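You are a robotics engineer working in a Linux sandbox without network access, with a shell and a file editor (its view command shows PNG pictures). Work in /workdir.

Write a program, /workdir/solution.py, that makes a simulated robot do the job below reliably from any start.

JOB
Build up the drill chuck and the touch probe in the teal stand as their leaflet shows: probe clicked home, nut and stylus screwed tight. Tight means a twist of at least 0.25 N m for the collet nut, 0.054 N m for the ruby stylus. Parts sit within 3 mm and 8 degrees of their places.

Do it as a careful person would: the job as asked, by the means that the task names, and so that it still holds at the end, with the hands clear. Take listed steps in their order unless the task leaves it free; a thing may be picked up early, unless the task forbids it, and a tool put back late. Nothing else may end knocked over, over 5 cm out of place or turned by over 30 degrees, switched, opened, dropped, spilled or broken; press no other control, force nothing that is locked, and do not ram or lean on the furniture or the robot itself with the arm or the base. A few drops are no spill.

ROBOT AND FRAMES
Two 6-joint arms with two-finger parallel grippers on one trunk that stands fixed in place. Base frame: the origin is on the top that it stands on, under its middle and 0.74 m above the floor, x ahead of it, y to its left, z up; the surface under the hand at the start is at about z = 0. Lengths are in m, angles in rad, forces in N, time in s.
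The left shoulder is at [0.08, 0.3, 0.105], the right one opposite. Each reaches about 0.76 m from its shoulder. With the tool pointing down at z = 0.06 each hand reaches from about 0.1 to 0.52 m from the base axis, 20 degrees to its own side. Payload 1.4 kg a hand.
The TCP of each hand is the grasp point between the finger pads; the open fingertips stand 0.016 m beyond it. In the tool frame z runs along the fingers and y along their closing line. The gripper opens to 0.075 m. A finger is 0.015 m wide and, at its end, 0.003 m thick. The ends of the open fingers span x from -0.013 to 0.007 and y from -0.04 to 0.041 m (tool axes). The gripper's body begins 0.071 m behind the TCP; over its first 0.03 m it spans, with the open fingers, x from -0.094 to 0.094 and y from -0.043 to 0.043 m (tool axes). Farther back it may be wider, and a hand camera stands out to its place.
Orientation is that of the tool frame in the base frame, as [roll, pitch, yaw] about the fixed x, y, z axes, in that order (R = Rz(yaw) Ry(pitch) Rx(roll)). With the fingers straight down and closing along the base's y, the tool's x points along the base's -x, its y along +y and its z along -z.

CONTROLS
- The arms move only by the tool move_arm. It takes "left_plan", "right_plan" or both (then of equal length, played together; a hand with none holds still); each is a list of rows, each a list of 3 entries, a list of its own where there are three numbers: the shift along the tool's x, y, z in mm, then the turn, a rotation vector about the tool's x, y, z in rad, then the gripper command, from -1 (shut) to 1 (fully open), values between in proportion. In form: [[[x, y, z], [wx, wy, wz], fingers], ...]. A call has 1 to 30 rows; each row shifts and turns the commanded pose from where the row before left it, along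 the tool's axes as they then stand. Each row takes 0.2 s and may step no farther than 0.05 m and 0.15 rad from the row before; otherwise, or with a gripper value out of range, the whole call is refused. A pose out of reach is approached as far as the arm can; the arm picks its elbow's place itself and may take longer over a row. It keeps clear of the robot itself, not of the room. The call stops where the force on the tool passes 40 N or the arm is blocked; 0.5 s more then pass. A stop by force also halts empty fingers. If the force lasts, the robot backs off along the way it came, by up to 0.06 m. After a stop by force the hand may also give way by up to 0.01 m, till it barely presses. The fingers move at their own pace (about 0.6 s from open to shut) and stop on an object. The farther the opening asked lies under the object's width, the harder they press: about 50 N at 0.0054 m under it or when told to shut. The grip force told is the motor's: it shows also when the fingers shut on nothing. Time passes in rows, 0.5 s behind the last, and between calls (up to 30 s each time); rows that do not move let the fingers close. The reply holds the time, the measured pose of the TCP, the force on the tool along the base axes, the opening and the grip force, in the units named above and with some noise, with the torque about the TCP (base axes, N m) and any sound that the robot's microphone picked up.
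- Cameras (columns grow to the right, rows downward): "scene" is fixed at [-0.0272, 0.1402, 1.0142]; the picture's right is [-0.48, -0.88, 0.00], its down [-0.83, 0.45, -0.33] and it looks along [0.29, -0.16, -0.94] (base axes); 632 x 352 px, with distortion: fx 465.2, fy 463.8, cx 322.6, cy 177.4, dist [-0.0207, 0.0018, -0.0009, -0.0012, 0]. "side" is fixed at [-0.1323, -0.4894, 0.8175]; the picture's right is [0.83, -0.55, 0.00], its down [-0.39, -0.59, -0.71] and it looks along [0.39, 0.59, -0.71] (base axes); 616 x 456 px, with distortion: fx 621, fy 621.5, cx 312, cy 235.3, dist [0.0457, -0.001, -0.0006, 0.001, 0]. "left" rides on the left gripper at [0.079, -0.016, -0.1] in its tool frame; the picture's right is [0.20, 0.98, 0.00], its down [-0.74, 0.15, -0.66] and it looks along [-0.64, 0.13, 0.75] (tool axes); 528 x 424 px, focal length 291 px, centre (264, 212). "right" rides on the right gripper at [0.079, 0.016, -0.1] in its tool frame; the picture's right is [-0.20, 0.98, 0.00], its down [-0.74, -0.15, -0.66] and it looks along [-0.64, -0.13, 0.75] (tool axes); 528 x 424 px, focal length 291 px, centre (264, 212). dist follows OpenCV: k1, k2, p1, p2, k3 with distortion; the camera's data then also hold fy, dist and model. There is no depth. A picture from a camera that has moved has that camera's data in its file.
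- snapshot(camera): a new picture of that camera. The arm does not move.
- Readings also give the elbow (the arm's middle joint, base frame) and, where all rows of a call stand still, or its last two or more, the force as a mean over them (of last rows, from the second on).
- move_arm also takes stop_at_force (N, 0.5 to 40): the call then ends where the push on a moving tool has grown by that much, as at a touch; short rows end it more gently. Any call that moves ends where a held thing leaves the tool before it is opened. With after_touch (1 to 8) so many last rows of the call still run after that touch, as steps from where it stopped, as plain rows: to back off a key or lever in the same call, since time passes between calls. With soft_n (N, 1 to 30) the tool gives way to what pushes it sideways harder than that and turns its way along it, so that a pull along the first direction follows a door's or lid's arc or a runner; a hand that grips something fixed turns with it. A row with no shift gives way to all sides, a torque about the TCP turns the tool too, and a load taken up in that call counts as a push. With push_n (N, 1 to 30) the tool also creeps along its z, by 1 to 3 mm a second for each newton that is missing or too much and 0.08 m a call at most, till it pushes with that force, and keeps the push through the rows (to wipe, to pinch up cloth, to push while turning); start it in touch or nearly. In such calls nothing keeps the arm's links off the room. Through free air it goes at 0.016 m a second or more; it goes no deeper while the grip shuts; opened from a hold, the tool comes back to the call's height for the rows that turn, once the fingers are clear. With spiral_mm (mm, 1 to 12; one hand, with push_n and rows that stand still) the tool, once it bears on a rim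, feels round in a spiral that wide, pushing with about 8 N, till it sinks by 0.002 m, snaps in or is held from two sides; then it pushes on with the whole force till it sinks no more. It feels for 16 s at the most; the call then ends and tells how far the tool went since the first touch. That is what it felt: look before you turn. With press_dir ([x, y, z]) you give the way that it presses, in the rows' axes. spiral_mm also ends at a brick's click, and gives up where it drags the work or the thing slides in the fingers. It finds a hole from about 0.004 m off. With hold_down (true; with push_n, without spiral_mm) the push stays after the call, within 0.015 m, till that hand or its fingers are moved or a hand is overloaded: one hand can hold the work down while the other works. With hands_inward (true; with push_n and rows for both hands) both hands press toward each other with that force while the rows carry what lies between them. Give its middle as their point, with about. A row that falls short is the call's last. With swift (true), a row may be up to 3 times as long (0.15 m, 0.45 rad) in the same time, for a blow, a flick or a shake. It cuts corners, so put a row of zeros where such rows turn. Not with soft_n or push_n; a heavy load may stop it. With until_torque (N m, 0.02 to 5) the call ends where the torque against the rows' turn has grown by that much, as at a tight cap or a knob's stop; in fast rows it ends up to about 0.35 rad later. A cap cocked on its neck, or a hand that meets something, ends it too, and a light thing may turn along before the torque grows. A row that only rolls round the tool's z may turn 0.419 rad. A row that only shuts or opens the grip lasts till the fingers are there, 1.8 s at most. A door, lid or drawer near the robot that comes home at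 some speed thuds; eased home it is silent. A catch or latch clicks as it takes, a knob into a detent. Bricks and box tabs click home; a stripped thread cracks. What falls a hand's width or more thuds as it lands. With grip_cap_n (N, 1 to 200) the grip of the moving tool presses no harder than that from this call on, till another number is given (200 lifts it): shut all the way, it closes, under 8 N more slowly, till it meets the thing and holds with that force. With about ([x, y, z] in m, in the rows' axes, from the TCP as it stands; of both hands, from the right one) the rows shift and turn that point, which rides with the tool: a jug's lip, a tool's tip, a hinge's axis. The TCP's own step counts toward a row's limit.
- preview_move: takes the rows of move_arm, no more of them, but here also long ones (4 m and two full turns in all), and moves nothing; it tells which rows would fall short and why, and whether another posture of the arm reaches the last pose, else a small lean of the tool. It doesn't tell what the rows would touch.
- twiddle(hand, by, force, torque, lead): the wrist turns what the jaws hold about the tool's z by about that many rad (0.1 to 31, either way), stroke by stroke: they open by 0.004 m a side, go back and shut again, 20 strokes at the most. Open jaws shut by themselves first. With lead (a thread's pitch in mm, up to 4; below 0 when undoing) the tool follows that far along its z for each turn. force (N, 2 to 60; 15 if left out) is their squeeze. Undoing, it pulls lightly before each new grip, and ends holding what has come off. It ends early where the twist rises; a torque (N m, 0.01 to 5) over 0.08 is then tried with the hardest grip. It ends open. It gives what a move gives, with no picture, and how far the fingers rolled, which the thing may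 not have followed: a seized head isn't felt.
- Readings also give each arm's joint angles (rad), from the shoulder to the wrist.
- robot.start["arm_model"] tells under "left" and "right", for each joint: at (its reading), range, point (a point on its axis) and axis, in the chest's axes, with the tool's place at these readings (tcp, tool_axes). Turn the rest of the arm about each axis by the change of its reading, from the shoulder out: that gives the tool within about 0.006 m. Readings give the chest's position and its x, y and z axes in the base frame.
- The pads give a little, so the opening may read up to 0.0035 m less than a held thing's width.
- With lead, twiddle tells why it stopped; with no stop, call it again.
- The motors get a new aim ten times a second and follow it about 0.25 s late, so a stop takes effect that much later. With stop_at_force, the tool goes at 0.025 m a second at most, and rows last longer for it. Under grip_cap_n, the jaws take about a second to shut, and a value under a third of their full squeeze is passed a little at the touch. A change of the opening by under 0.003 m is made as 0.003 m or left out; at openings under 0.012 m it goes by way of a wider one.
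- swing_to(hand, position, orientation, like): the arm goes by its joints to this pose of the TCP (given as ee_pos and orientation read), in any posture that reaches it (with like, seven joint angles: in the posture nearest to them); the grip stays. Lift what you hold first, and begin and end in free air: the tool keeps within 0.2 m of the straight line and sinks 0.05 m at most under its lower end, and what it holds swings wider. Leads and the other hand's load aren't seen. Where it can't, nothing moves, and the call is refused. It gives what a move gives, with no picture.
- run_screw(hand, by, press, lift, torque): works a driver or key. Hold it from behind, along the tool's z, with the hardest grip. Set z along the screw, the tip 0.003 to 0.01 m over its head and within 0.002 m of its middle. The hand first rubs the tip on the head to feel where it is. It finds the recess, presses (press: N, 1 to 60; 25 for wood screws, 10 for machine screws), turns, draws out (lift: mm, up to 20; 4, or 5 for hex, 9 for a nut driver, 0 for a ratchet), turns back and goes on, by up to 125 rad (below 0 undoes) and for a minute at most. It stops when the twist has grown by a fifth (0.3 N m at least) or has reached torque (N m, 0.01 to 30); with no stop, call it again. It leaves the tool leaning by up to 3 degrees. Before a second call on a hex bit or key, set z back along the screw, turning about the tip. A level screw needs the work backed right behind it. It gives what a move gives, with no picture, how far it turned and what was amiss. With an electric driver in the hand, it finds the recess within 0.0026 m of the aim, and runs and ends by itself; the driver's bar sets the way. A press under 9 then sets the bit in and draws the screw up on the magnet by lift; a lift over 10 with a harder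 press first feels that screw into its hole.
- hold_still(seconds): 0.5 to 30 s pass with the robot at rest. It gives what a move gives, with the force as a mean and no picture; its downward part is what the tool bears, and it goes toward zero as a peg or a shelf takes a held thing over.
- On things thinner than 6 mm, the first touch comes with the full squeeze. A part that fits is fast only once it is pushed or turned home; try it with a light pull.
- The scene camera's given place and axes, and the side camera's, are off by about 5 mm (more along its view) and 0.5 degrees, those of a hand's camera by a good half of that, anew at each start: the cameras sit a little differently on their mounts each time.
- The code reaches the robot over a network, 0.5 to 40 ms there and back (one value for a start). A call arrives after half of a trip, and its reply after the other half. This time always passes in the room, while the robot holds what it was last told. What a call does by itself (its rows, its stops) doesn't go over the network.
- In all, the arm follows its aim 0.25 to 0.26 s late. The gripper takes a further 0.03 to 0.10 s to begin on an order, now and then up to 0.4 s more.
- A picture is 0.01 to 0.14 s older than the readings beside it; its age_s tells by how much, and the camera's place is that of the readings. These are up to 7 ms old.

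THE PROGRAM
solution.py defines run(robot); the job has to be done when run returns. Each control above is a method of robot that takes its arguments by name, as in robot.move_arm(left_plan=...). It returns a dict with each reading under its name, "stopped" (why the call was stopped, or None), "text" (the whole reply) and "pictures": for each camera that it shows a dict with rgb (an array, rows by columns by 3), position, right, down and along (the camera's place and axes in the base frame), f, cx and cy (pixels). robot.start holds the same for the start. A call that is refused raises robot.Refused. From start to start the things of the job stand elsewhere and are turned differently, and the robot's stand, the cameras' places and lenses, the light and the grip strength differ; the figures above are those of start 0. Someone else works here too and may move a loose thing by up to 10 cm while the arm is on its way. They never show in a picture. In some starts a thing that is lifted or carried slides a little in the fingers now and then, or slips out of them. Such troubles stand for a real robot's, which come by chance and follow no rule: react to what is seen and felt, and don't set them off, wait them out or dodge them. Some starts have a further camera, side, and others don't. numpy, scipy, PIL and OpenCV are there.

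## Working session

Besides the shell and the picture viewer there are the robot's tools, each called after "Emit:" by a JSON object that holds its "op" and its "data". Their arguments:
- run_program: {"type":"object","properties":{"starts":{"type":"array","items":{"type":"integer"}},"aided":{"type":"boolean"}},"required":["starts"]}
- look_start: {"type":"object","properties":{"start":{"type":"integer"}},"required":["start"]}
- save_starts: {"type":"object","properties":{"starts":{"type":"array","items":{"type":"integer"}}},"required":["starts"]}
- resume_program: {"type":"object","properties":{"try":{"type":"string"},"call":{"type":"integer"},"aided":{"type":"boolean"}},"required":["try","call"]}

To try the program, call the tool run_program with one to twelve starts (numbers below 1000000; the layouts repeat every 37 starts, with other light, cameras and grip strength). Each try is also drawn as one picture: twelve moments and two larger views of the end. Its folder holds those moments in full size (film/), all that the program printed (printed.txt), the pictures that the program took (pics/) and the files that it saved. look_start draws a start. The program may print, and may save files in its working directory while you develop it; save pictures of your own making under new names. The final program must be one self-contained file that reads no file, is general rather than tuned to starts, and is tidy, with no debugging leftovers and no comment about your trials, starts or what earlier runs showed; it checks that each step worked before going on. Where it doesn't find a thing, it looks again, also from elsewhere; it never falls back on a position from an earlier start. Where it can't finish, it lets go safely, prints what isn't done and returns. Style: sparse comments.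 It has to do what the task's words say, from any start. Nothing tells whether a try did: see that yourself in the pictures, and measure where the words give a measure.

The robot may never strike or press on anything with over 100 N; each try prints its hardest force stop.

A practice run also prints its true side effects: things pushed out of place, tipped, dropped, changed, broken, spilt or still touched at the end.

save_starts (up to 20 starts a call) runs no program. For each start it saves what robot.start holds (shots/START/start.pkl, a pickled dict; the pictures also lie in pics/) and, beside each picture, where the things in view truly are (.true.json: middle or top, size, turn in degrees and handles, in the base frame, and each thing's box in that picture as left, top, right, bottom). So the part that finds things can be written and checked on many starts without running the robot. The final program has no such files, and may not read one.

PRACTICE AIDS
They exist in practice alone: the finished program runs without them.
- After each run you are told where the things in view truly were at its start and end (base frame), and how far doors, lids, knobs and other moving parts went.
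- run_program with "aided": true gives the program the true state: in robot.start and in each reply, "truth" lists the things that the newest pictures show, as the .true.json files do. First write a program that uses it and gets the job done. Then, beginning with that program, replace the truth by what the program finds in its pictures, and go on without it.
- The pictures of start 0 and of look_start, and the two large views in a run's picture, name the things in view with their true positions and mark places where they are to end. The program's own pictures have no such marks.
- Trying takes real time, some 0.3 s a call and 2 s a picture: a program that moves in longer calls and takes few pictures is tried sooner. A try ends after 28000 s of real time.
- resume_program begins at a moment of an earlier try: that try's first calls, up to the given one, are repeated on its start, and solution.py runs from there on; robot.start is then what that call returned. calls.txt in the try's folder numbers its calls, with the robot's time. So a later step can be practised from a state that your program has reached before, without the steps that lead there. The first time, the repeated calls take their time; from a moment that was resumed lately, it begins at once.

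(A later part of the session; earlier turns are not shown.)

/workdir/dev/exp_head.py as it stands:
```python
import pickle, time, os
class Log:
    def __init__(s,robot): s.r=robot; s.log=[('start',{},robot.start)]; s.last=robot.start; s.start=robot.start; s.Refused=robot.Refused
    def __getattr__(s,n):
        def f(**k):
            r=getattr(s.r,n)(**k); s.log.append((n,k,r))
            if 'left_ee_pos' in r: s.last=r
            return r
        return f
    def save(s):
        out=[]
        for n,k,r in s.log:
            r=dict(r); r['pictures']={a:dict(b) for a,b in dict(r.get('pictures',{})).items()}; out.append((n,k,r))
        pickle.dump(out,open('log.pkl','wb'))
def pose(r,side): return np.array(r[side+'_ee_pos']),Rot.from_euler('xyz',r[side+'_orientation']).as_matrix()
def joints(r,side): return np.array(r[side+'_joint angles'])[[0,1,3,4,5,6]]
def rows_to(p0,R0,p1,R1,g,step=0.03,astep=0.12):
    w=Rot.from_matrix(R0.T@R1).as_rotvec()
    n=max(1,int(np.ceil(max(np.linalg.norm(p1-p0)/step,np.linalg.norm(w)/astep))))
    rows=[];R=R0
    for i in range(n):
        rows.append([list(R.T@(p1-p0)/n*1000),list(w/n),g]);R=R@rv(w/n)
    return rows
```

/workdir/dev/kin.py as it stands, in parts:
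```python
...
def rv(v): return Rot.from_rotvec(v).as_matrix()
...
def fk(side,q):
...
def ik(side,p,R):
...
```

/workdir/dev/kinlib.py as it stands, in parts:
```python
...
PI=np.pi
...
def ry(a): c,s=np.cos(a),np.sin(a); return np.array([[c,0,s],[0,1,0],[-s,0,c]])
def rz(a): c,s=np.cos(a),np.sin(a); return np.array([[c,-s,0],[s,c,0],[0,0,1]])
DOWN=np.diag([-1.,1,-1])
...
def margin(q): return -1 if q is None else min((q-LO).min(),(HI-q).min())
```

View /workdir/tmp/m0.png

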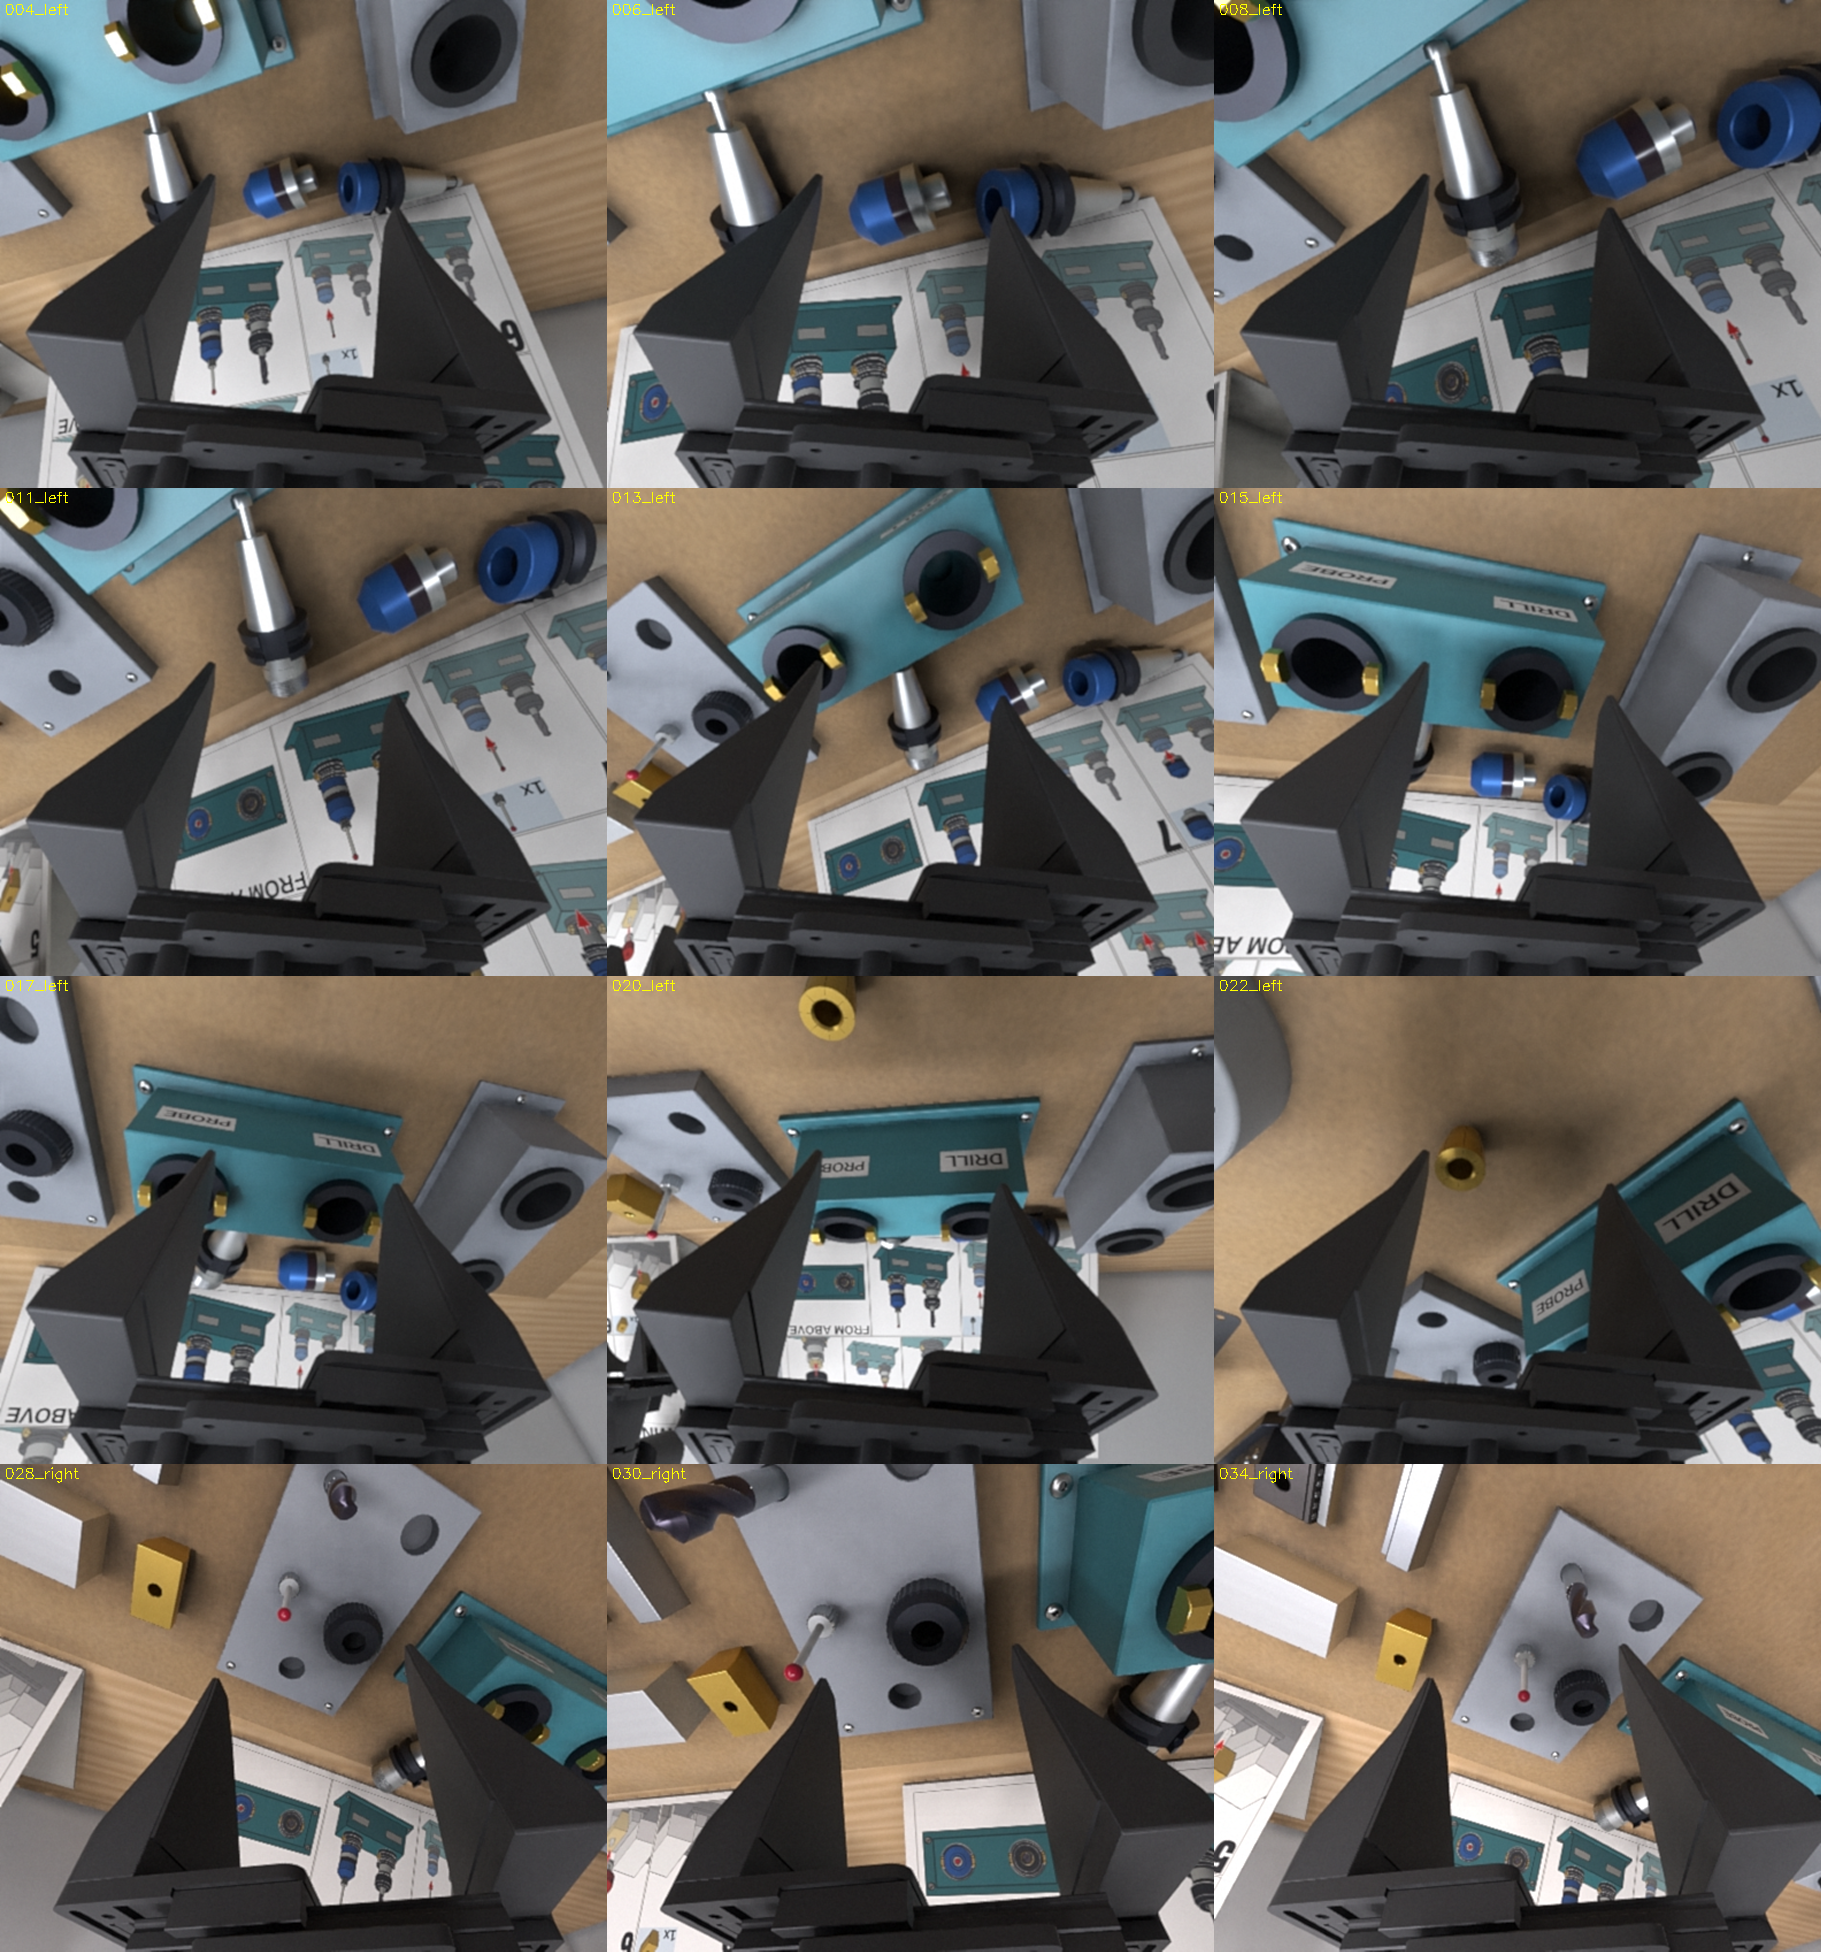

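```bash
cd /workdir; cat > dev/crop.py <<'E'
import sys,cv2,numpy as np
# crop.py out file x0 y0 x1 y1 scale [gamma]
out,f=sys.argv[1:3]; x0,y0,x1,y1,s=map(int,sys.argv[3:8]); g=float(sys.argv[8]) if len(sys.argv)>8 else 1
im=cv2.imread(f)[y0:y1,x0:x1]; im=(255*(im/255.)**g).astype(np.uint8)
im=cv2.resize(im,None,fx=s,fy=s,interpolation=cv2.INTER_CUBIC)
st=20
for x in range((x0//st+1)*st,x1,st):
    X=int((x-x0+.5)*s); cv2.line(im,(X,0),(X,8),(0,255,255),1); cv2.putText(im,str(x),(X-12,20),0,0.4,(0,255,255),1)
for y in range((y0//st+1)*st,y1,st):
    Y=int((y-y0+.5)*s); cv2.line(im,(0,Y),(8,Y),(0,255,255),1); cv2.putText(im,str(y),(10,Y+4),0,0.4,(0,255,255),1)
cv2.imwrite(out,im)
E
python3 dev/crop.py tmp/l.png runs/004_start0/pics/036_side.png 200 160 480 440 4 0.8; python3 dev/crop.py tmp/l2.png runs/004_start0/pics/015_left.png 0 0 528 300 3 0.8
```

```text
(no output)
```

View /workdir/tmp/l.png

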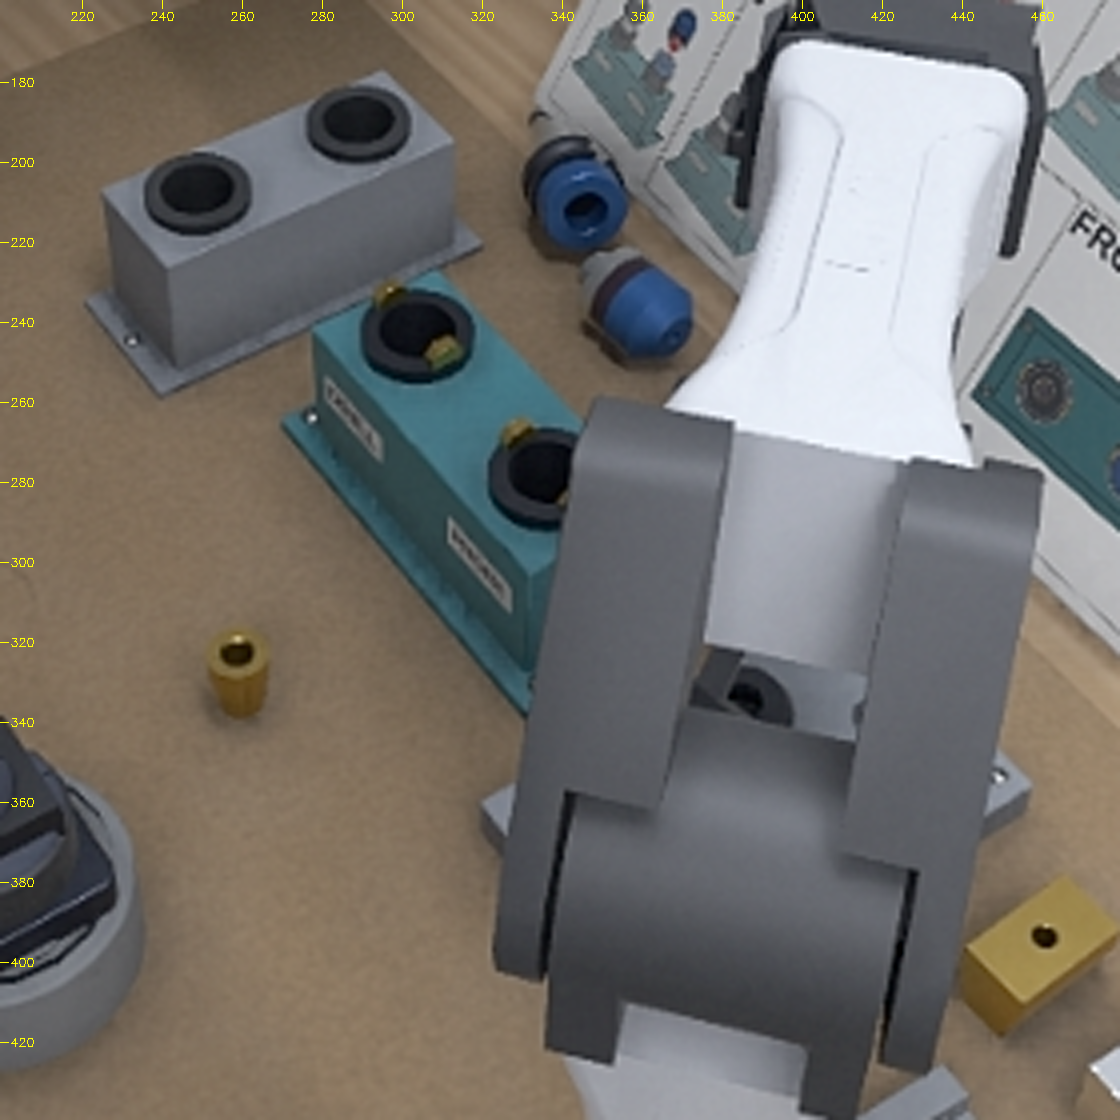

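View /workdir/tmp/l2.png

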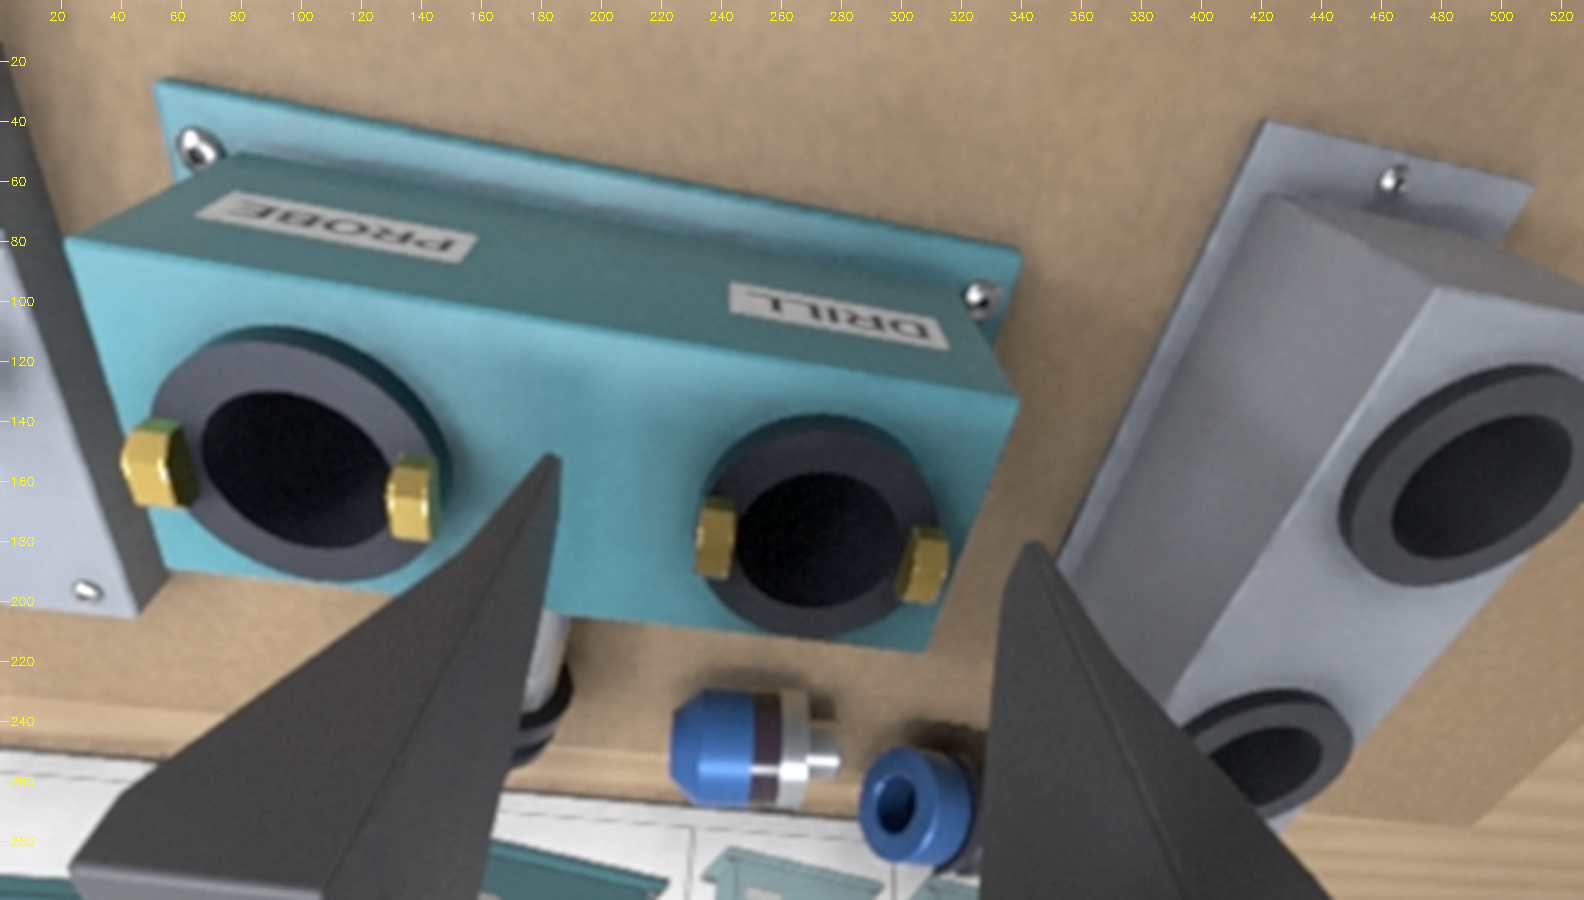

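```bash
cd /workdir; cat > tmp/a.py <<'E'
import pickle, numpy as np
np.set_printoptions(precision=4,suppress=True)
s=pickle.load(open('shots/0/start.pkl','rb'))['pictures']
def ray(c,u,v):
    d=c['along']+c['right']*(u-c['cx'])/c['f']+c['down']*(v-c['cy'])/c['f']; return c['position'],d/np.linalg.norm(d)
def sc(X,Y): return ray(s['scene'],(X+.5)/4-.5+90,(Y+.5)/4-.5)
def sd(X,Y): return ray(s['side'],(X+.5)/4-.5+200,(Y+.5)/4-.5+160)
def tri(*rs):
    A=sum(np.eye(3)-np.outer(d,d) for o,d in rs);b=sum((np.eye(3)-np.outer(d,d))@o for o,d in rs);return np.linalg.solve(A,b)
def at(r,z): return r[0]+r[1]*(z-r[0][2])/r[1][2]
for n,a,b in [('gA',(493,1087),(104,191)),('gB',(381,834),(382,71)),('gC',(483,790),(455,143)),('gD',(598,1040),(168,265)),('gbase',(523,1127),(86,303)),('gbase2',(639,1069),(163,394)),('gs1',(519,1000),(198,191)),('gs2',(453,860),(359,122)),
 ('t1',(690,915),(313,331)),('t2',(637,810),(436,273)),('t3',(958,778),(527,574)),('tb',(688,968),(281,425)),('ts',(713,832),(418,330)),('collet',(948,1002),(238,651)),('plate',(1080,510),(1031,790)),('plate2',(1071,848),(482,803))]:
    print(n,tri(sc(*a),sd(*b)))
for p in [(919,591),(1080,510),(1238,762),(1071,848),(1022,585),(1085,787),(1120,646),(1177,738)]: print(at(sc(*p),0.02))
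print(at(sc(872,752),0.075),at(sc(713,832),0.075),at(sc(985,818),0.005),at(sc(622,847),0.005),at(sc(688,968),0.005))
E
python3 tmp/a.py
```

```text
gA [0.1899 0.2705 0.0777]
gB [0.3345 0.2676 0.0825]
gC [0.3351 0.2113 0.0778]
gD [0.1884 0.2142 0.0773]
gbase [0.177  0.2745 0.0124]
gbase2 [0.1776 0.2072 0.0098]
gs1 [0.2213 0.2403 0.085 ]
gs2 [0.3038 0.2399 0.0854]
t1 [0.2216 0.1458 0.0774]
t2 [0.284  0.1456 0.0783]
t3 [ 0.2205 -0.0106  0.0788]
tb [0.2122 0.1603 0.0122]
ts [0.2538 0.1158 0.085 ]
collet [0.1253 0.0473 0.0372]
plate [ 0.3477 -0.1636  0.0187]
plate2 [ 0.1705 -0.0548  0.0221]
[ 0.3454 -0.0548  0.02  ]
[ 0.3454 -0.1625  0.02  ]
[ 0.1684 -0.1621  0.02  ]
[ 0.1702 -0.0551  0.02  ]
[ 0.3201 -0.109   0.02  ]
[ 0.1969 -0.0795  0.02  ]
[ 0.2602 -0.1396  0.02  ]
[ 0.197  -0.1395  0.02  ]
[0.2554 0.022  0.075 ] [0.2565 0.1156 0.075 ] [ 0.2115 -0.0242  0.005 ] [0.2943 0.1624 0.005 ] [0.215  0.1602 0.005 ]
```

```bash
cd /workdir; cat > tmp/a.py <<'E'
import pickle, sys; sys.path.insert(0,'dev')
from kin import *
np.set_printoptions(precision=3,suppress=True,linewidth=200)
L=pickle.load(open('runs/004_start0/log.pkl','rb'))
def pose(r,side): return np.array(r[side+'_ee_pos']),Rot.from_euler('xyz',r[side+'_orientation']).as_matrix()
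C={s:list(pose(L[0][2],s)) for s in('left','right')}
for n,k,r in L[1:]:
    if n=='move_arm':
        for s in C:
            if s+'_plan' in k:
                p,R=C[s]
                for d,w,g in k[s+'_plan']:
                    p=p+R@np.array(d)/1000;R=R@rv(w)
                C[s]=[p,R]; pm,Rm=pose(r,s); q=np.array(r[s+'_joint angles'])[[0,1,3,4,5,6]]
                print(s,(pm-p)*1000,Rot.from_matrix(Rm@R.T).as_rotvec(),'dq',q-ik(s,p,R),'fk',(fk(s,q)[0]-pm)*1000,q[3])
print(L[2][2].keys(), L[2][2]['pictures']['left'].keys())
print(L[1][2].keys())
E
python3 tmp/a.py
```

```text
left [ 1.9 -2.1 -1.1] [-0.006 -0.     0.001] dq [ 0.003  0.007 -0.004 -0.001 -0.005  0.003] fk [-0.454  0.356 -0.023] 1.428
left [-1.012 -1.897 -0.873] [-0.003  0.002  0.003] dq [ 0.004  0.001  0.003 -0.003 -0.003  0.006] fk [ 0.216  0.145 -0.104] 1.466
left [-0.281 -0.22   0.64 ] [-0.004 -0.003  0.002] dq [-0.    -0.006  0.007 -0.004 -0.001  0.002] fk [-0.402  0.514 -0.232] 1.23
left [0.497 1.072 0.007] [-0.003 -0.004  0.01 ] dq [-0.004 -0.006  0.01  -0.008 -0.001  0.005] fk [-0.099  0.243 -0.255] 1.314
left [  5.787  -2.232 -11.19 ] [-0.018 -0.023  0.01 ] dq [-0.005 -0.021  0.074 -0.083  0.002  0.004] fk [-0.116  0.258  0.201] 1.508
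left [  1.333   0.49  -10.191] [ 0.005  0.001 -0.001] dq [-0.002 -0.     0.044 -0.037  0.003 -0.004] fk [-0.234  0.212 -0.323] 1.517
left [ -0.964  -0.507 -11.43 ] [ 0.003  0.006 -0.006] dq [ 0.003  0.005  0.04  -0.038 -0.002 -0.005] fk [-0.279  0.278  0.039] 1.299
left [  0.191  -0.652 -12.499] [-0.     0.006  0.006] dq [-0.002  0.     0.051 -0.049 -0.004  0.004] fk [-0.199 -0.038 -0.23 ] 1.37
left [  0.373   1.004 -10.829] [0.005 0.001 0.003] dq [-0.003  0.     0.044 -0.038  0.     0.001] fk [ 0.209  0.199 -0.345] 1.121
left [  1.034  -0.183 -11.372] [-0.004 -0.011  0.004] dq [ 0.001  0.003  0.04  -0.051  0.009  0.006] fk [0.127 0.034 0.106] 1.089
left [  0.583  -0.63  -12.288] [-0.    -0.005 -0.004] dq [ 0.004 -0.008  0.057 -0.052  0.001  0.   ] fk [-0.324 -0.207 -0.373] 1.475
right [ 1.334 -1.4   -0.898] [0.006 0.    0.004] dq [-0.009  0.002  0.    -0.006 -0.004 -0.011] fk [ 0.434 -0.211  0.163] 1.414
right [1.561 0.616 0.641] [ 0.003  0.001 -0.004] dq [-0.003  0.005 -0.007  0.002 -0.002  0.002] fk [-0.32  -0.118 -0.154] 1.431
right [-0.925  0.23   2.847] [ 0.002 -0.001  0.009] dq [ 0.002 -0.003 -0.008  0.011 -0.    -0.006] fk [ 0.2   -0.293  0.064] 1.218
right [ 1.834 -0.211 -1.938] [-0.003  0.001 -0.004] dq [-0.005  0.007  0.001 -0.005  0.002 -0.002] fk [ 0.475 -0.163 -0.137] 1.41
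right [-0.688 -1.723  0.492] [-0.005  0.002 -0.002] dq [ 0.    -0.001  0.001  0.006  0.003  0.002] fk [-0.215  0.248 -0.164] 1.367
right [-0.888 -1.923  0.492] [-0.007  0.002 -0.002] dq [-0.002 -0.001  0.001  0.007  0.003  0.002] fk [ 0.106 -0.03  -0.12 ] 1.368
right [-0.888 -1.923  0.492] [-0.007  0.002 -0.002] dq [-0.002 -0.001  0.001  0.007  0.003  0.002] fk [ 0.106 -0.03  -0.12 ] 1.368
right [-0.988 -1.923  0.492] [-0.007  0.002 -0.002] dq [-0.002 -0.001  0.001  0.007  0.003  0.002] fk [ 0.206 -0.03  -0.12 ] 1.368
right [-0.988 -2.023  0.492] [-0.007  0.002 -0.002] dq [ 0.    -0.001  0.001  0.007  0.003  0.002] fk [-0.091  0.385 -0.12 ] 1.368
right [ 0.259 -1.986  0.291] [-0.002  0.002 -0.004] dq [-0.006 -0.002  0.001  0.004  0.001 -0.002] fk [-0.091  0.004 -0.049] 1.365
right [-0.194 -2.548  0.19 ] [-0.006  0.    -0.   ] dq [-0.005 -0.002  0.002  0.006  0.003 -0.004] fk [-0.087 -0.071 -0.072] 1.367
right [-0.347 -1.811 -0.212] [-0.005  0.002  0.001] dq [-0.001 -0.002  0.003  0.004  0.003 -0.003] fk [-0.129  0.02   0.239] 1.365
right [ 0.1   -2.173 -0.213] [-0.005  0.002  0.001] dq [-0.005 -0.002  0.003  0.004  0.003 -0.005] fk [ 0.014 -0.313  0.238] 1.365
right [-0.353 -2.036 -0.114] [-0.005  0.002  0.001] dq [-0.004 -0.002  0.003  0.004  0.003 -0.003] fk [ 0.216 -0.269  0.138] 1.365
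right [ 0.494 -1.998 -0.216] [-0.005  0.002 -0.   ] dq [-0.004 -0.001  0.002  0.004  0.003 -0.005] fk [-0.436 -0.178  0.052] 1.365
right [-0.359 -1.461 -0.117] [-0.004  0.    -0.   ] dq [-0.003 -0.001  0.002  0.004  0.003 -0.002] fk [ 0.099 -0.473 -0.049] 1.365
right [ 0.288 -2.323 -0.118] [-0.004  0.    -0.   ] dq [-0.006 -0.001  0.003  0.004  0.003 -0.006] fk [ 0.099 -0.373 -0.049] 1.365
right [ 0.441 -1.161 -0.217] [-0.004 -0.002 -0.   ] dq [-0.003 -0.001  0.002 -0.     0.003 -0.002] fk [-0.013 -0.102 -0.125] 1.361
right [ 0.594 -0.998 -0.416] [-0.002 -0.002 -0.004] dq [-0.002 -0.001  0.002 -0.001  0.003 -0.   ] fk [-0.121  0.135  0.032] 1.36
right [-0.253 -0.636 -0.214] [-0.003 -0.001 -0.002] dq [ 0.    -0.     0.002 -0.     0.003  0.002] fk [ 0.27  -0.01  -0.125] 1.361
right [-0.6   -0.773  0.087] [-0.003 -0.001 -0.002] dq [ 0.002 -0.002  0.002  0.002  0.003  0.004] fk [-0.088  0.169  0.058] 1.363
right [-0.347 -0.411 -0.012] [-0.003 -0.001 -0.002] dq [ 0.001 -0.002  0.002 -0.     0.003  0.004] fk [ 0.234 -0.011  0.072] 1.361
right [-0.594  0.352 -0.21 ] [-0.002 -0.003 -0.002] dq [ 0.004  0.     0.002 -0.001  0.003  0.006] fk [-0.057 -0.029 -0.376] 1.36
right [-0.241 -0.386 -0.109] [-0.003 -0.001 -0.002] dq [ 0.001 -0.002  0.001 -0.     0.003  0.003] fk [0.149 0.088 0.173] 1.361
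right [-0.488 -0.123 -0.108] [-0.003 -0.001 -0.002] dq [ 0.003 -0.001  0.002 -0.     0.003  0.006] fk [-0.091  0.081 -0.036] 1.361
right [-0.387 -0.721 -1.108] [-0.004  0.    -0.002] dq [ 0.    -0.002  0.005 -0.002  0.003  0.002] fk [ 0.189 -0.097  0.26 ] 1.363
right [-0.586 -0.718 -1.208] [-0.004  0.    -0.002] dq [ 0.001 -0.002  0.007 -0.002  0.003  0.004] fk [-0.182 -0.212 -0.049] 1.367
right [-0.284 -0.615 -2.408] [-0.003 -0.001 -0.002] dq [ 0.001 -0.002  0.011 -0.008  0.003  0.004] fk [-0.13   0.016  0.064] 1.365
right [ 1.517  0.788 -1.208] [ 0.003 -0.008 -0.   ] dq [ 0.    -0.002  0.004 -0.01   0.003 -0.   ] fk [-0.165 -0.281  0.254] 1.367
right [ 0.018  0.491 -1.908] [-0.001 -0.004  0.002] dq [ 0.003 -0.     0.008 -0.009  0.003  0.002] fk [ 0.164 -0.053 -0.024] 1.372
right [ 0.22   0.594 -1.508] [ 0.    -0.005  0.003] dq [ 0.003 -0.002  0.006 -0.008  0.003  0.002] fk [ 0.033 -0.089  0.442] 1.377
right [ 0.521  0.697 -1.308] [ 0.002 -0.007  0.001] dq [ 0.003 -0.001  0.005 -0.008  0.003  0.002] fk [-0.088 -0.022  0.062] 1.381
right [ 1.122  0.1   -1.608] [ 0.002 -0.007 -0.002] dq [-0.002 -0.001  0.007 -0.011  0.003 -0.   ] fk [ 0.275 -0.141 -0.177] 1.382
dict_keys(['stopped', 'text', 'taken', 'truth', 'pictures']) dict_keys(['position', 'right', 'down', 'along', 'f', 'cx', 'cy', 'age_s', 'rgb'])
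dict_keys(['stopped', 'text', 'clock', 'left_ee_pos', 'left_orientation', 'left_contact_force', 'left_wrist_torque', 'left_opening', 'left_grasp_force', 'left_joint angles', 'left_elbow', 'right_ee_pos', 'right_orientation', 'right_contact_force', 'right_wrist_torque', 'right_opening', 'right_grasp_force', 'right_joint angles', 'right_elbow', "left joints allow a turn about the tool's z of", 'chest position', 'chest axes', 'truth', 'pictures'])
```

```bash
cd /workdir; cat > dev/e2.py <<'E'
CAMP={'left':np.array([0.079,-0.016,-0.1]),'right':np.array([0.079,0.016,-0.1])}
CAMA={'left':np.array([-0.64,0.13,0.75]),'right':np.array([-0.64,-0.13,0.75])}
HP=np.array([[x,y,z] for x,z,w in [(0,0.016,0.042),(-0.1,-0.07,0.06),(0.02,-0.07,0.06),(0.11,-0.09,0.04),(0.11,-0.13,0.04),(-0.1,-0.17,0.04),(-0.044,-0.25,0.04)] for y in (-w,w)])
def clear(side,q):
    p,R=fk(side,q); P=p+HP@R.T
    if (P[:,2]<0.115).any(): return False
    if (P[:,0]>0.39+0.55*P[:,2]).any(): return False
    if (np.hypot(P[:,0],P[:,1])<0.09).any(): return False
    return True
def jrows(side,q0,q1,g):
    n=1
    while True:
        T=[fk(side,q0+(q1-q0)*i/n) for i in range(n+1)]
        rows=[[list(A[1].T@(B[0]-A[0])*1000),list(Rot.from_matrix(A[1].T@B[1]).as_rotvec()),g] for A,B in zip(T,T[1:])]
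        if max(np.linalg.norm(x[0]) for x in rows)<45 and max(np.linalg.norm(x[1]) for x in rows)<0.14: return rows
        n+=1
def run(robot):
    np.set_printoptions(precision=4,suppress=True,linewidth=200)
    r=Log(robot); rng=np.random.default_rng(int(robot.start['pictures']['scene']['position'][2]*1e4))
    dy=[t for t in robot.start['truth'] if t['name']=='twist drill'][0]['centre'][1]
    Q={s:ik(s,*pose(r.last,s)) for s in('left','right')}
    def go(side,q,g=1):
        rows=jrows(side,Q[side],q,g)
        for i in range(0,len(rows),30): a=r.move_arm(**{side+'_plan':rows[i:i+30]})
        Q[side]=q; p,R=pose(a,side); e=(p-fk(side,q)[0])*1000
        if np.linalg.norm(e)>5: print('off',e,a['stopped'],q); Q[side]=ik(side,p,R)
    try:
        park={s:ik(s,np.array([0.25,0.42*k,0.26]),rz(0.5*k)@ry(-0.6)@DOWN) for s,k in(('left',1),('right',-1))}
        for s in Q:
            go(s,ik(s,np.array([0.35,0.3 if s=='left' else -0.3,0.2]),ry(-0.4)@DOWN)); go(s,park[s])
        r.snapshot(camera='scene')
        for side in('left','right'):
            n=0
            for it in range(200000):
                tgt=np.array([0.255,dy+rng.uniform(0.12,0.26)-(0.05 if side=='right' else 0),0.06])
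                az=rng.uniform(-PI,PI);tilt=rng.uniform(0,1.0)*(rng.random()<0.7)
                R=rv(tilt*np.array([np.cos(az),np.sin(az),0]))@rz(rng.uniform(-PI,PI))@DOWN
                aim=CAMA[side]+np.array([0.3,0,0.25]);aim/=np.linalg.norm(aim)
                p=tgt-R@aim*rng.uniform(0.15,0.3)-R@CAMP[side]
                q=ik(side,p,R)
                if margin(q)<0.06 or not all(clear(side,Q[side]+(q-Q[side])*t) for t in np.linspace(0,1,15)): continue
                if np.abs(q-Q[side]).max()>2.2: continue
                go(side,q); r.snapshot(camera=side); n+=1
                if n>=(36 if side=='left' else 24): break
            go(side,ik(side,np.array([0.3,0.2 if side=='left' else -0.2,0.27]),ry(-0.6)@DOWN))
            go(side,park[side])
            for g in(-1,0,1):
                r.move_arm(**{side+'_plan':[[[0,0,0],[0,0,0],g]]});r.snapshot(camera=side)
    finally:
        r.save()
E
cat dev/kinlib.py dev/exp_head.py dev/e2.py > solution.py
```

```text
(no output)
```

Emit:
{"op": "run_program", "data": {"starts": [0,7,9,4], "aided": true}}

```text
start 0: the program ran to its end; ended at 170 s after 141 calls; force stops 0; side effects: none; picture: runs/005_start0/film.png
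truly, at the start (base frame, m): collet chuck middle [0.347, 0.047, 0.022], turned 165.0 degrees; gold collet middle [0.127, 0.047, 0.016], turned -58.0 degrees; twist drill middle [0.199, -0.14, 0.052], turned -90.0 degrees; probe shank middle [0.409, 0.224, 0.018], turned 171.0 degrees; collet nut middle [0.271, -0.085, 0.032], turned -100.0 degrees; touch probe middle [0.38, 0.127, 0.02], turned 4.0 degrees; ruby stylus middle [0.261, -0.14, 0.047], turned -90.0 degrees; aluminium billet middle [0.301, -0.3, 0.018], turned -2.0 degrees; brass wedge middle [0.303, -0.219, 0.016], turned -87.0 degrees; leaflet middle [0.514, -0.48, 0.133], turned -90.0 degrees; fixed jaw middle [0.21, -0.302, 0.011], turned -92.0 degrees; sliding jaw middle [0.21, -0.238, 0.011], turned -92.0 degrees; leaflet middle [0.53, 0.072, 0.133], turned -90.0 degrees; aluminium billet middle [0.301, -0.66, 0.018], turned 2.0 degrees; fixed jaw middle [0.21, -0.658, 0.011], turned 92.0 degrees
truly, at the end (base frame, m): collet chuck middle [0.347, 0.047, 0.022], turned 165.0 degrees; gold collet middle [0.127, 0.047, 0.016], turned -58.0 degrees; twist drill middle [0.199, -0.14, 0.052], turned -90.0 degrees; probe shank middle [0.409, 0.224, 0.018], turned 171.0 degrees; collet nut middle [0.271, -0.085, 0.032], turned -100.0 degrees; touch probe middle [0.38, 0.127, 0.02], turned 4.0 degrees; ruby stylus middle [0.261, -0.14, 0.047], turned -90.0 degrees; aluminium billet middle [0.301, -0.3, 0.018], turned -2.0 degrees; fixed jaw middle [0.21, -0.302, 0.011], turned -92.0 degrees; sliding jaw middle [0.21, -0.238, 0.011], turned -92.0 degrees; brass wedge middle [0.303, -0.219, 0.016], turned -87.0 degrees; leaflet middle [0.514, -0.48, 0.133], turned -90.0 degrees; aluminium billet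 middle [0.301, -0.66, 0.018], turned 2.0 degrees; fixed jaw middle [0.21, -0.658, 0.011], turned 92.0 degrees; sliding jaw middle [0.21, -0.722, 0.011], turned 92.0 degrees

start 7: the program ran to its end; ended at 157 s after 141 calls; force stops 0; side effects: none; picture: runs/005_start7/film.png
truly, at the start (base frame, m): collet chuck middle [0.123, 0.165, 0.022], turned -162.0 degrees; gold collet middle [0.175, -0.013, 0.016], turned -99.0 degrees; twist drill middle [0.199, -0.19, 0.052], turned -90.0 degrees; probe shank middle [0.352, -0.011, 0.02], turned 27.0 degrees; collet nut middle [0.251, -0.143, 0.032], turned -82.0 degrees; touch probe middle [0.346, 0.11, 0.02], turned -102.0 degrees; ruby stylus middle [0.261, -0.19, 0.047], turned -90.0 degrees; brass wedge middle [0.303, -0.269, 0.016], turned -87.0 degrees; aluminium billet middle [0.301, -0.35, 0.018], turned -2.0 degrees; sliding jaw middle [0.21, -0.288, 0.011], turned -92.0 degrees; fixed jaw middle [0.21, -0.352, 0.011], turned -92.0 degrees; leaflet middle [0.514, -0.53, 0.133], turned -90.0 degrees; leaflet middle [0.525, 0.006, 0.133], turned -92.0 degrees; aluminium billet middle [0.301, -0.71, 0.018], turned 2.0 degrees
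truly, at the end (base frame, m): collet chuck middle [0.123, 0.165, 0.022], turned -162.0 degrees; gold collet middle [0.175, -0.013, 0.016], turned -99.0 degrees; twist drill middle [0.199, -0.19, 0.052], turned -90.0 degrees; probe shank middle [0.352, -0.011, 0.02], turned 27.0 degrees; collet nut middle [0.251, -0.143, 0.032], turned -82.0 degrees; touch probe middle [0.346, 0.11, 0.02], turned -102.0 degrees; ruby stylus middle [0.261, -0.19, 0.047], turned -90.0 degrees; aluminium billet middle [0.301, -0.35, 0.018], turned -2.0 degrees; fixed jaw middle [0.21, -0.352, 0.011], turned -92.0 degrees; sliding jaw middle [0.21, -0.288, 0.011], turned -92.0 degrees; brass wedge middle [0.303, -0.269, 0.016], turned -87.0 degrees; leaflet middle [0.514, -0.53, 0.133], turned -90.0 degrees; fixed jaw middle [0.21, -0.708, 0.011], turned 92.0 degrees; aluminium billet middle [0.301, -0.71, 0.018], turned 2.0 degrees; sliding jaw middle [0.21, -0.772, 0.011], turned 92.0 degrees

start 9: the program ran to its end; ended at 167 s after 141 calls; force stops 0; side effects: none; picture: runs/005_start9/film.png
truly, at the start (base frame, m): collet chuck middle [0.359, -0.082, 0.022], turned 121.0 degrees; gold collet middle [0.121, -0.082, 0.016], turned 37.0 degrees; twist drill middle [0.199, -0.24, 0.052], turned -90.0 degrees; probe shank middle [0.15, 0.166, 0.02], turned 66.0 degrees; collet nut middle [0.262, -0.186, 0.032], turned -96.0 degrees; touch probe middle [0.304, 0.081, 0.02], turned -130.0 degrees; ruby stylus middle [0.261, -0.24, 0.047], turned -90.0 degrees; brass wedge middle [0.303, -0.319, 0.016], turned -87.0 degrees; aluminium billet middle [0.301, -0.4, 0.018], turned -2.0 degrees; sliding jaw middle [0.21, -0.338, 0.011], turned -92.0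 degrees; fixed jaw middle [0.21, -0.402, 0.011], turned -92.0 degrees; leaflet middle [0.522, 0.015, 0.133], turned -90.0 degrees; leaflet middle [0.514, -0.58, 0.133], turned -90.0 degrees
truly, at the end (base frame, m): collet chuck middle [0.359, -0.082, 0.022], turned 121.0 degrees; gold collet middle [0.121, -0.082, 0.016], turned 37.0 degrees; twist drill middle [0.199, -0.24, 0.052], turned -90.0 degrees; probe shank middle [0.15, 0.166, 0.02], turned 66.0 degrees; collet nut middle [0.262, -0.186, 0.032], turned -96.0 degrees; touch probe middle [0.304, 0.081, 0.02], turned -130.0 degrees; ruby stylus middle [0.261, -0.24, 0.047], turned -90.0 degrees; aluminium billet middle [0.301, -0.4, 0.018], turned -2.0 degrees; fixed jaw middle [0.21, -0.402, 0.011], turned -92.0 degrees; sliding jaw middle [0.21, -0.338, 0.011], turned -92.0 degrees; brass wedge middle [0.303, -0.319, 0.016], turned -87.0 degrees; leaflet middle [0.514, -0.58, 0.133], turned -90.0 degrees; aluminium billet middle [0.301, -0.76, 0.018], turned 2.0 degrees; fixed jaw middle [0.21, -0.758, 0.011], turned 92.0 degrees

start 4: the program ran to its end; ended at 174 s after 141 calls; force stops 0; side effects: none; picture: runs/005_start4/film.png
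truly, at the start (base frame, m): collet chuck middle [0.362, 0.154, 0.022], turned -124.0 degrees; gold collet middle [0.156, 0.033, 0.016], turned 6.0 degrees; twist drill middle [0.199, -0.14, 0.052], turned -90.0 degrees; probe shank middle [0.406, 0.249, 0.018], turned 23.0 degrees; collet nut middle [0.251, -0.086, 0.032], turned -98.0 degrees; touch probe middle [0.353, -0.033, 0.02], turned 64.0 degrees; ruby stylus middle [0.261, -0.14, 0.047], turned -90.0 degrees; aluminium billet middle [0.301, -0.3, 0.018], turned -2.0 degrees; brass wedge middle [0.303, -0.219, 0.016], turned -87.0 degrees; leaflet middle [0.514, -0.48, 0.133], turned -90.0 degrees; fixed jaw middle [0.21, -0.302, 0.011], turned -92.0 degrees; sliding jaw middle [0.21, -0.238, 0.011], turned -92.0 degrees; leaflet middle [0.548, 0.058, 0.133], turned -92.0 degrees; aluminium billet middle [0.301, -0.66, 0.018], turned 2.0 degrees; fixed jaw middle [0.21, -0.658, 0.011], turned 92.0 degrees
truly, at the end (base frame, m): collet chuck middle [0.362, 0.154, 0.022], turned -124.0 degrees; gold collet middle [0.156, 0.033, 0.016], turned 6.0 degrees; twist drill middle [0.199, -0.14, 0.052], turned -90.0 degrees; probe shank middle [0.406, 0.249, 0.018], turned 23.0 degrees; collet nut middle [0.251, -0.086, 0.032], turned -98.0 degrees; touch probe middle [0.353, -0.033, 0.02], turned 64.0 degrees; ruby stylus middle [0.261, -0.14, 0.047], turned -90.0 degrees; aluminium billet middle [0.301, -0.3, 0.018], turned -2.0 degrees; fixed jaw middle [0.21, -0.302, 0.011], turned -92.0 degrees; sliding jaw middle [0.21, -0.238, 0.011], turned -92.0 degrees; brass wedge middle [0.303, -0.219, 0.016], turned -87.0 degrees; leaflet middle [0.514, -0.48, 0.133], turned -90.0 degrees; aluminium billet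 middle [0.301, -0.66, 0.018], turned 2.0 degrees; fixed jaw middle [0.21, -0.658, 0.011], turned 92.0 degrees; sliding jaw middle [0.21, -0.722, 0.011], turned 92.0 degrees
```

```bash
cd /workdir; ls runs/005_start9/pics/*left.png | tail -3; cd runs/005_start9/pics; python3 - <<'E'
import cv2,glob,numpy as np
fs=sorted(glob.glob('*left.png'))[-3:]
ims=[]
for f in (fs[0],fs[2]):
    im=cv2.imread(f)[130:]; im=(255*(im/255.)**0.5).astype(np.uint8); im=cv2.resize(im,None,fx=3,fy=3,interpolation=cv2.INTER_CUBIC); ims.append(im)
cv2.imwrite('/workdir/tmp/l.png',np.vstack(ims))
E
```

```text
runs/005_start9/pics/096_left.png
runs/005_start9/pics/098_left.png
runs/005_start9/pics/100_left.png
```

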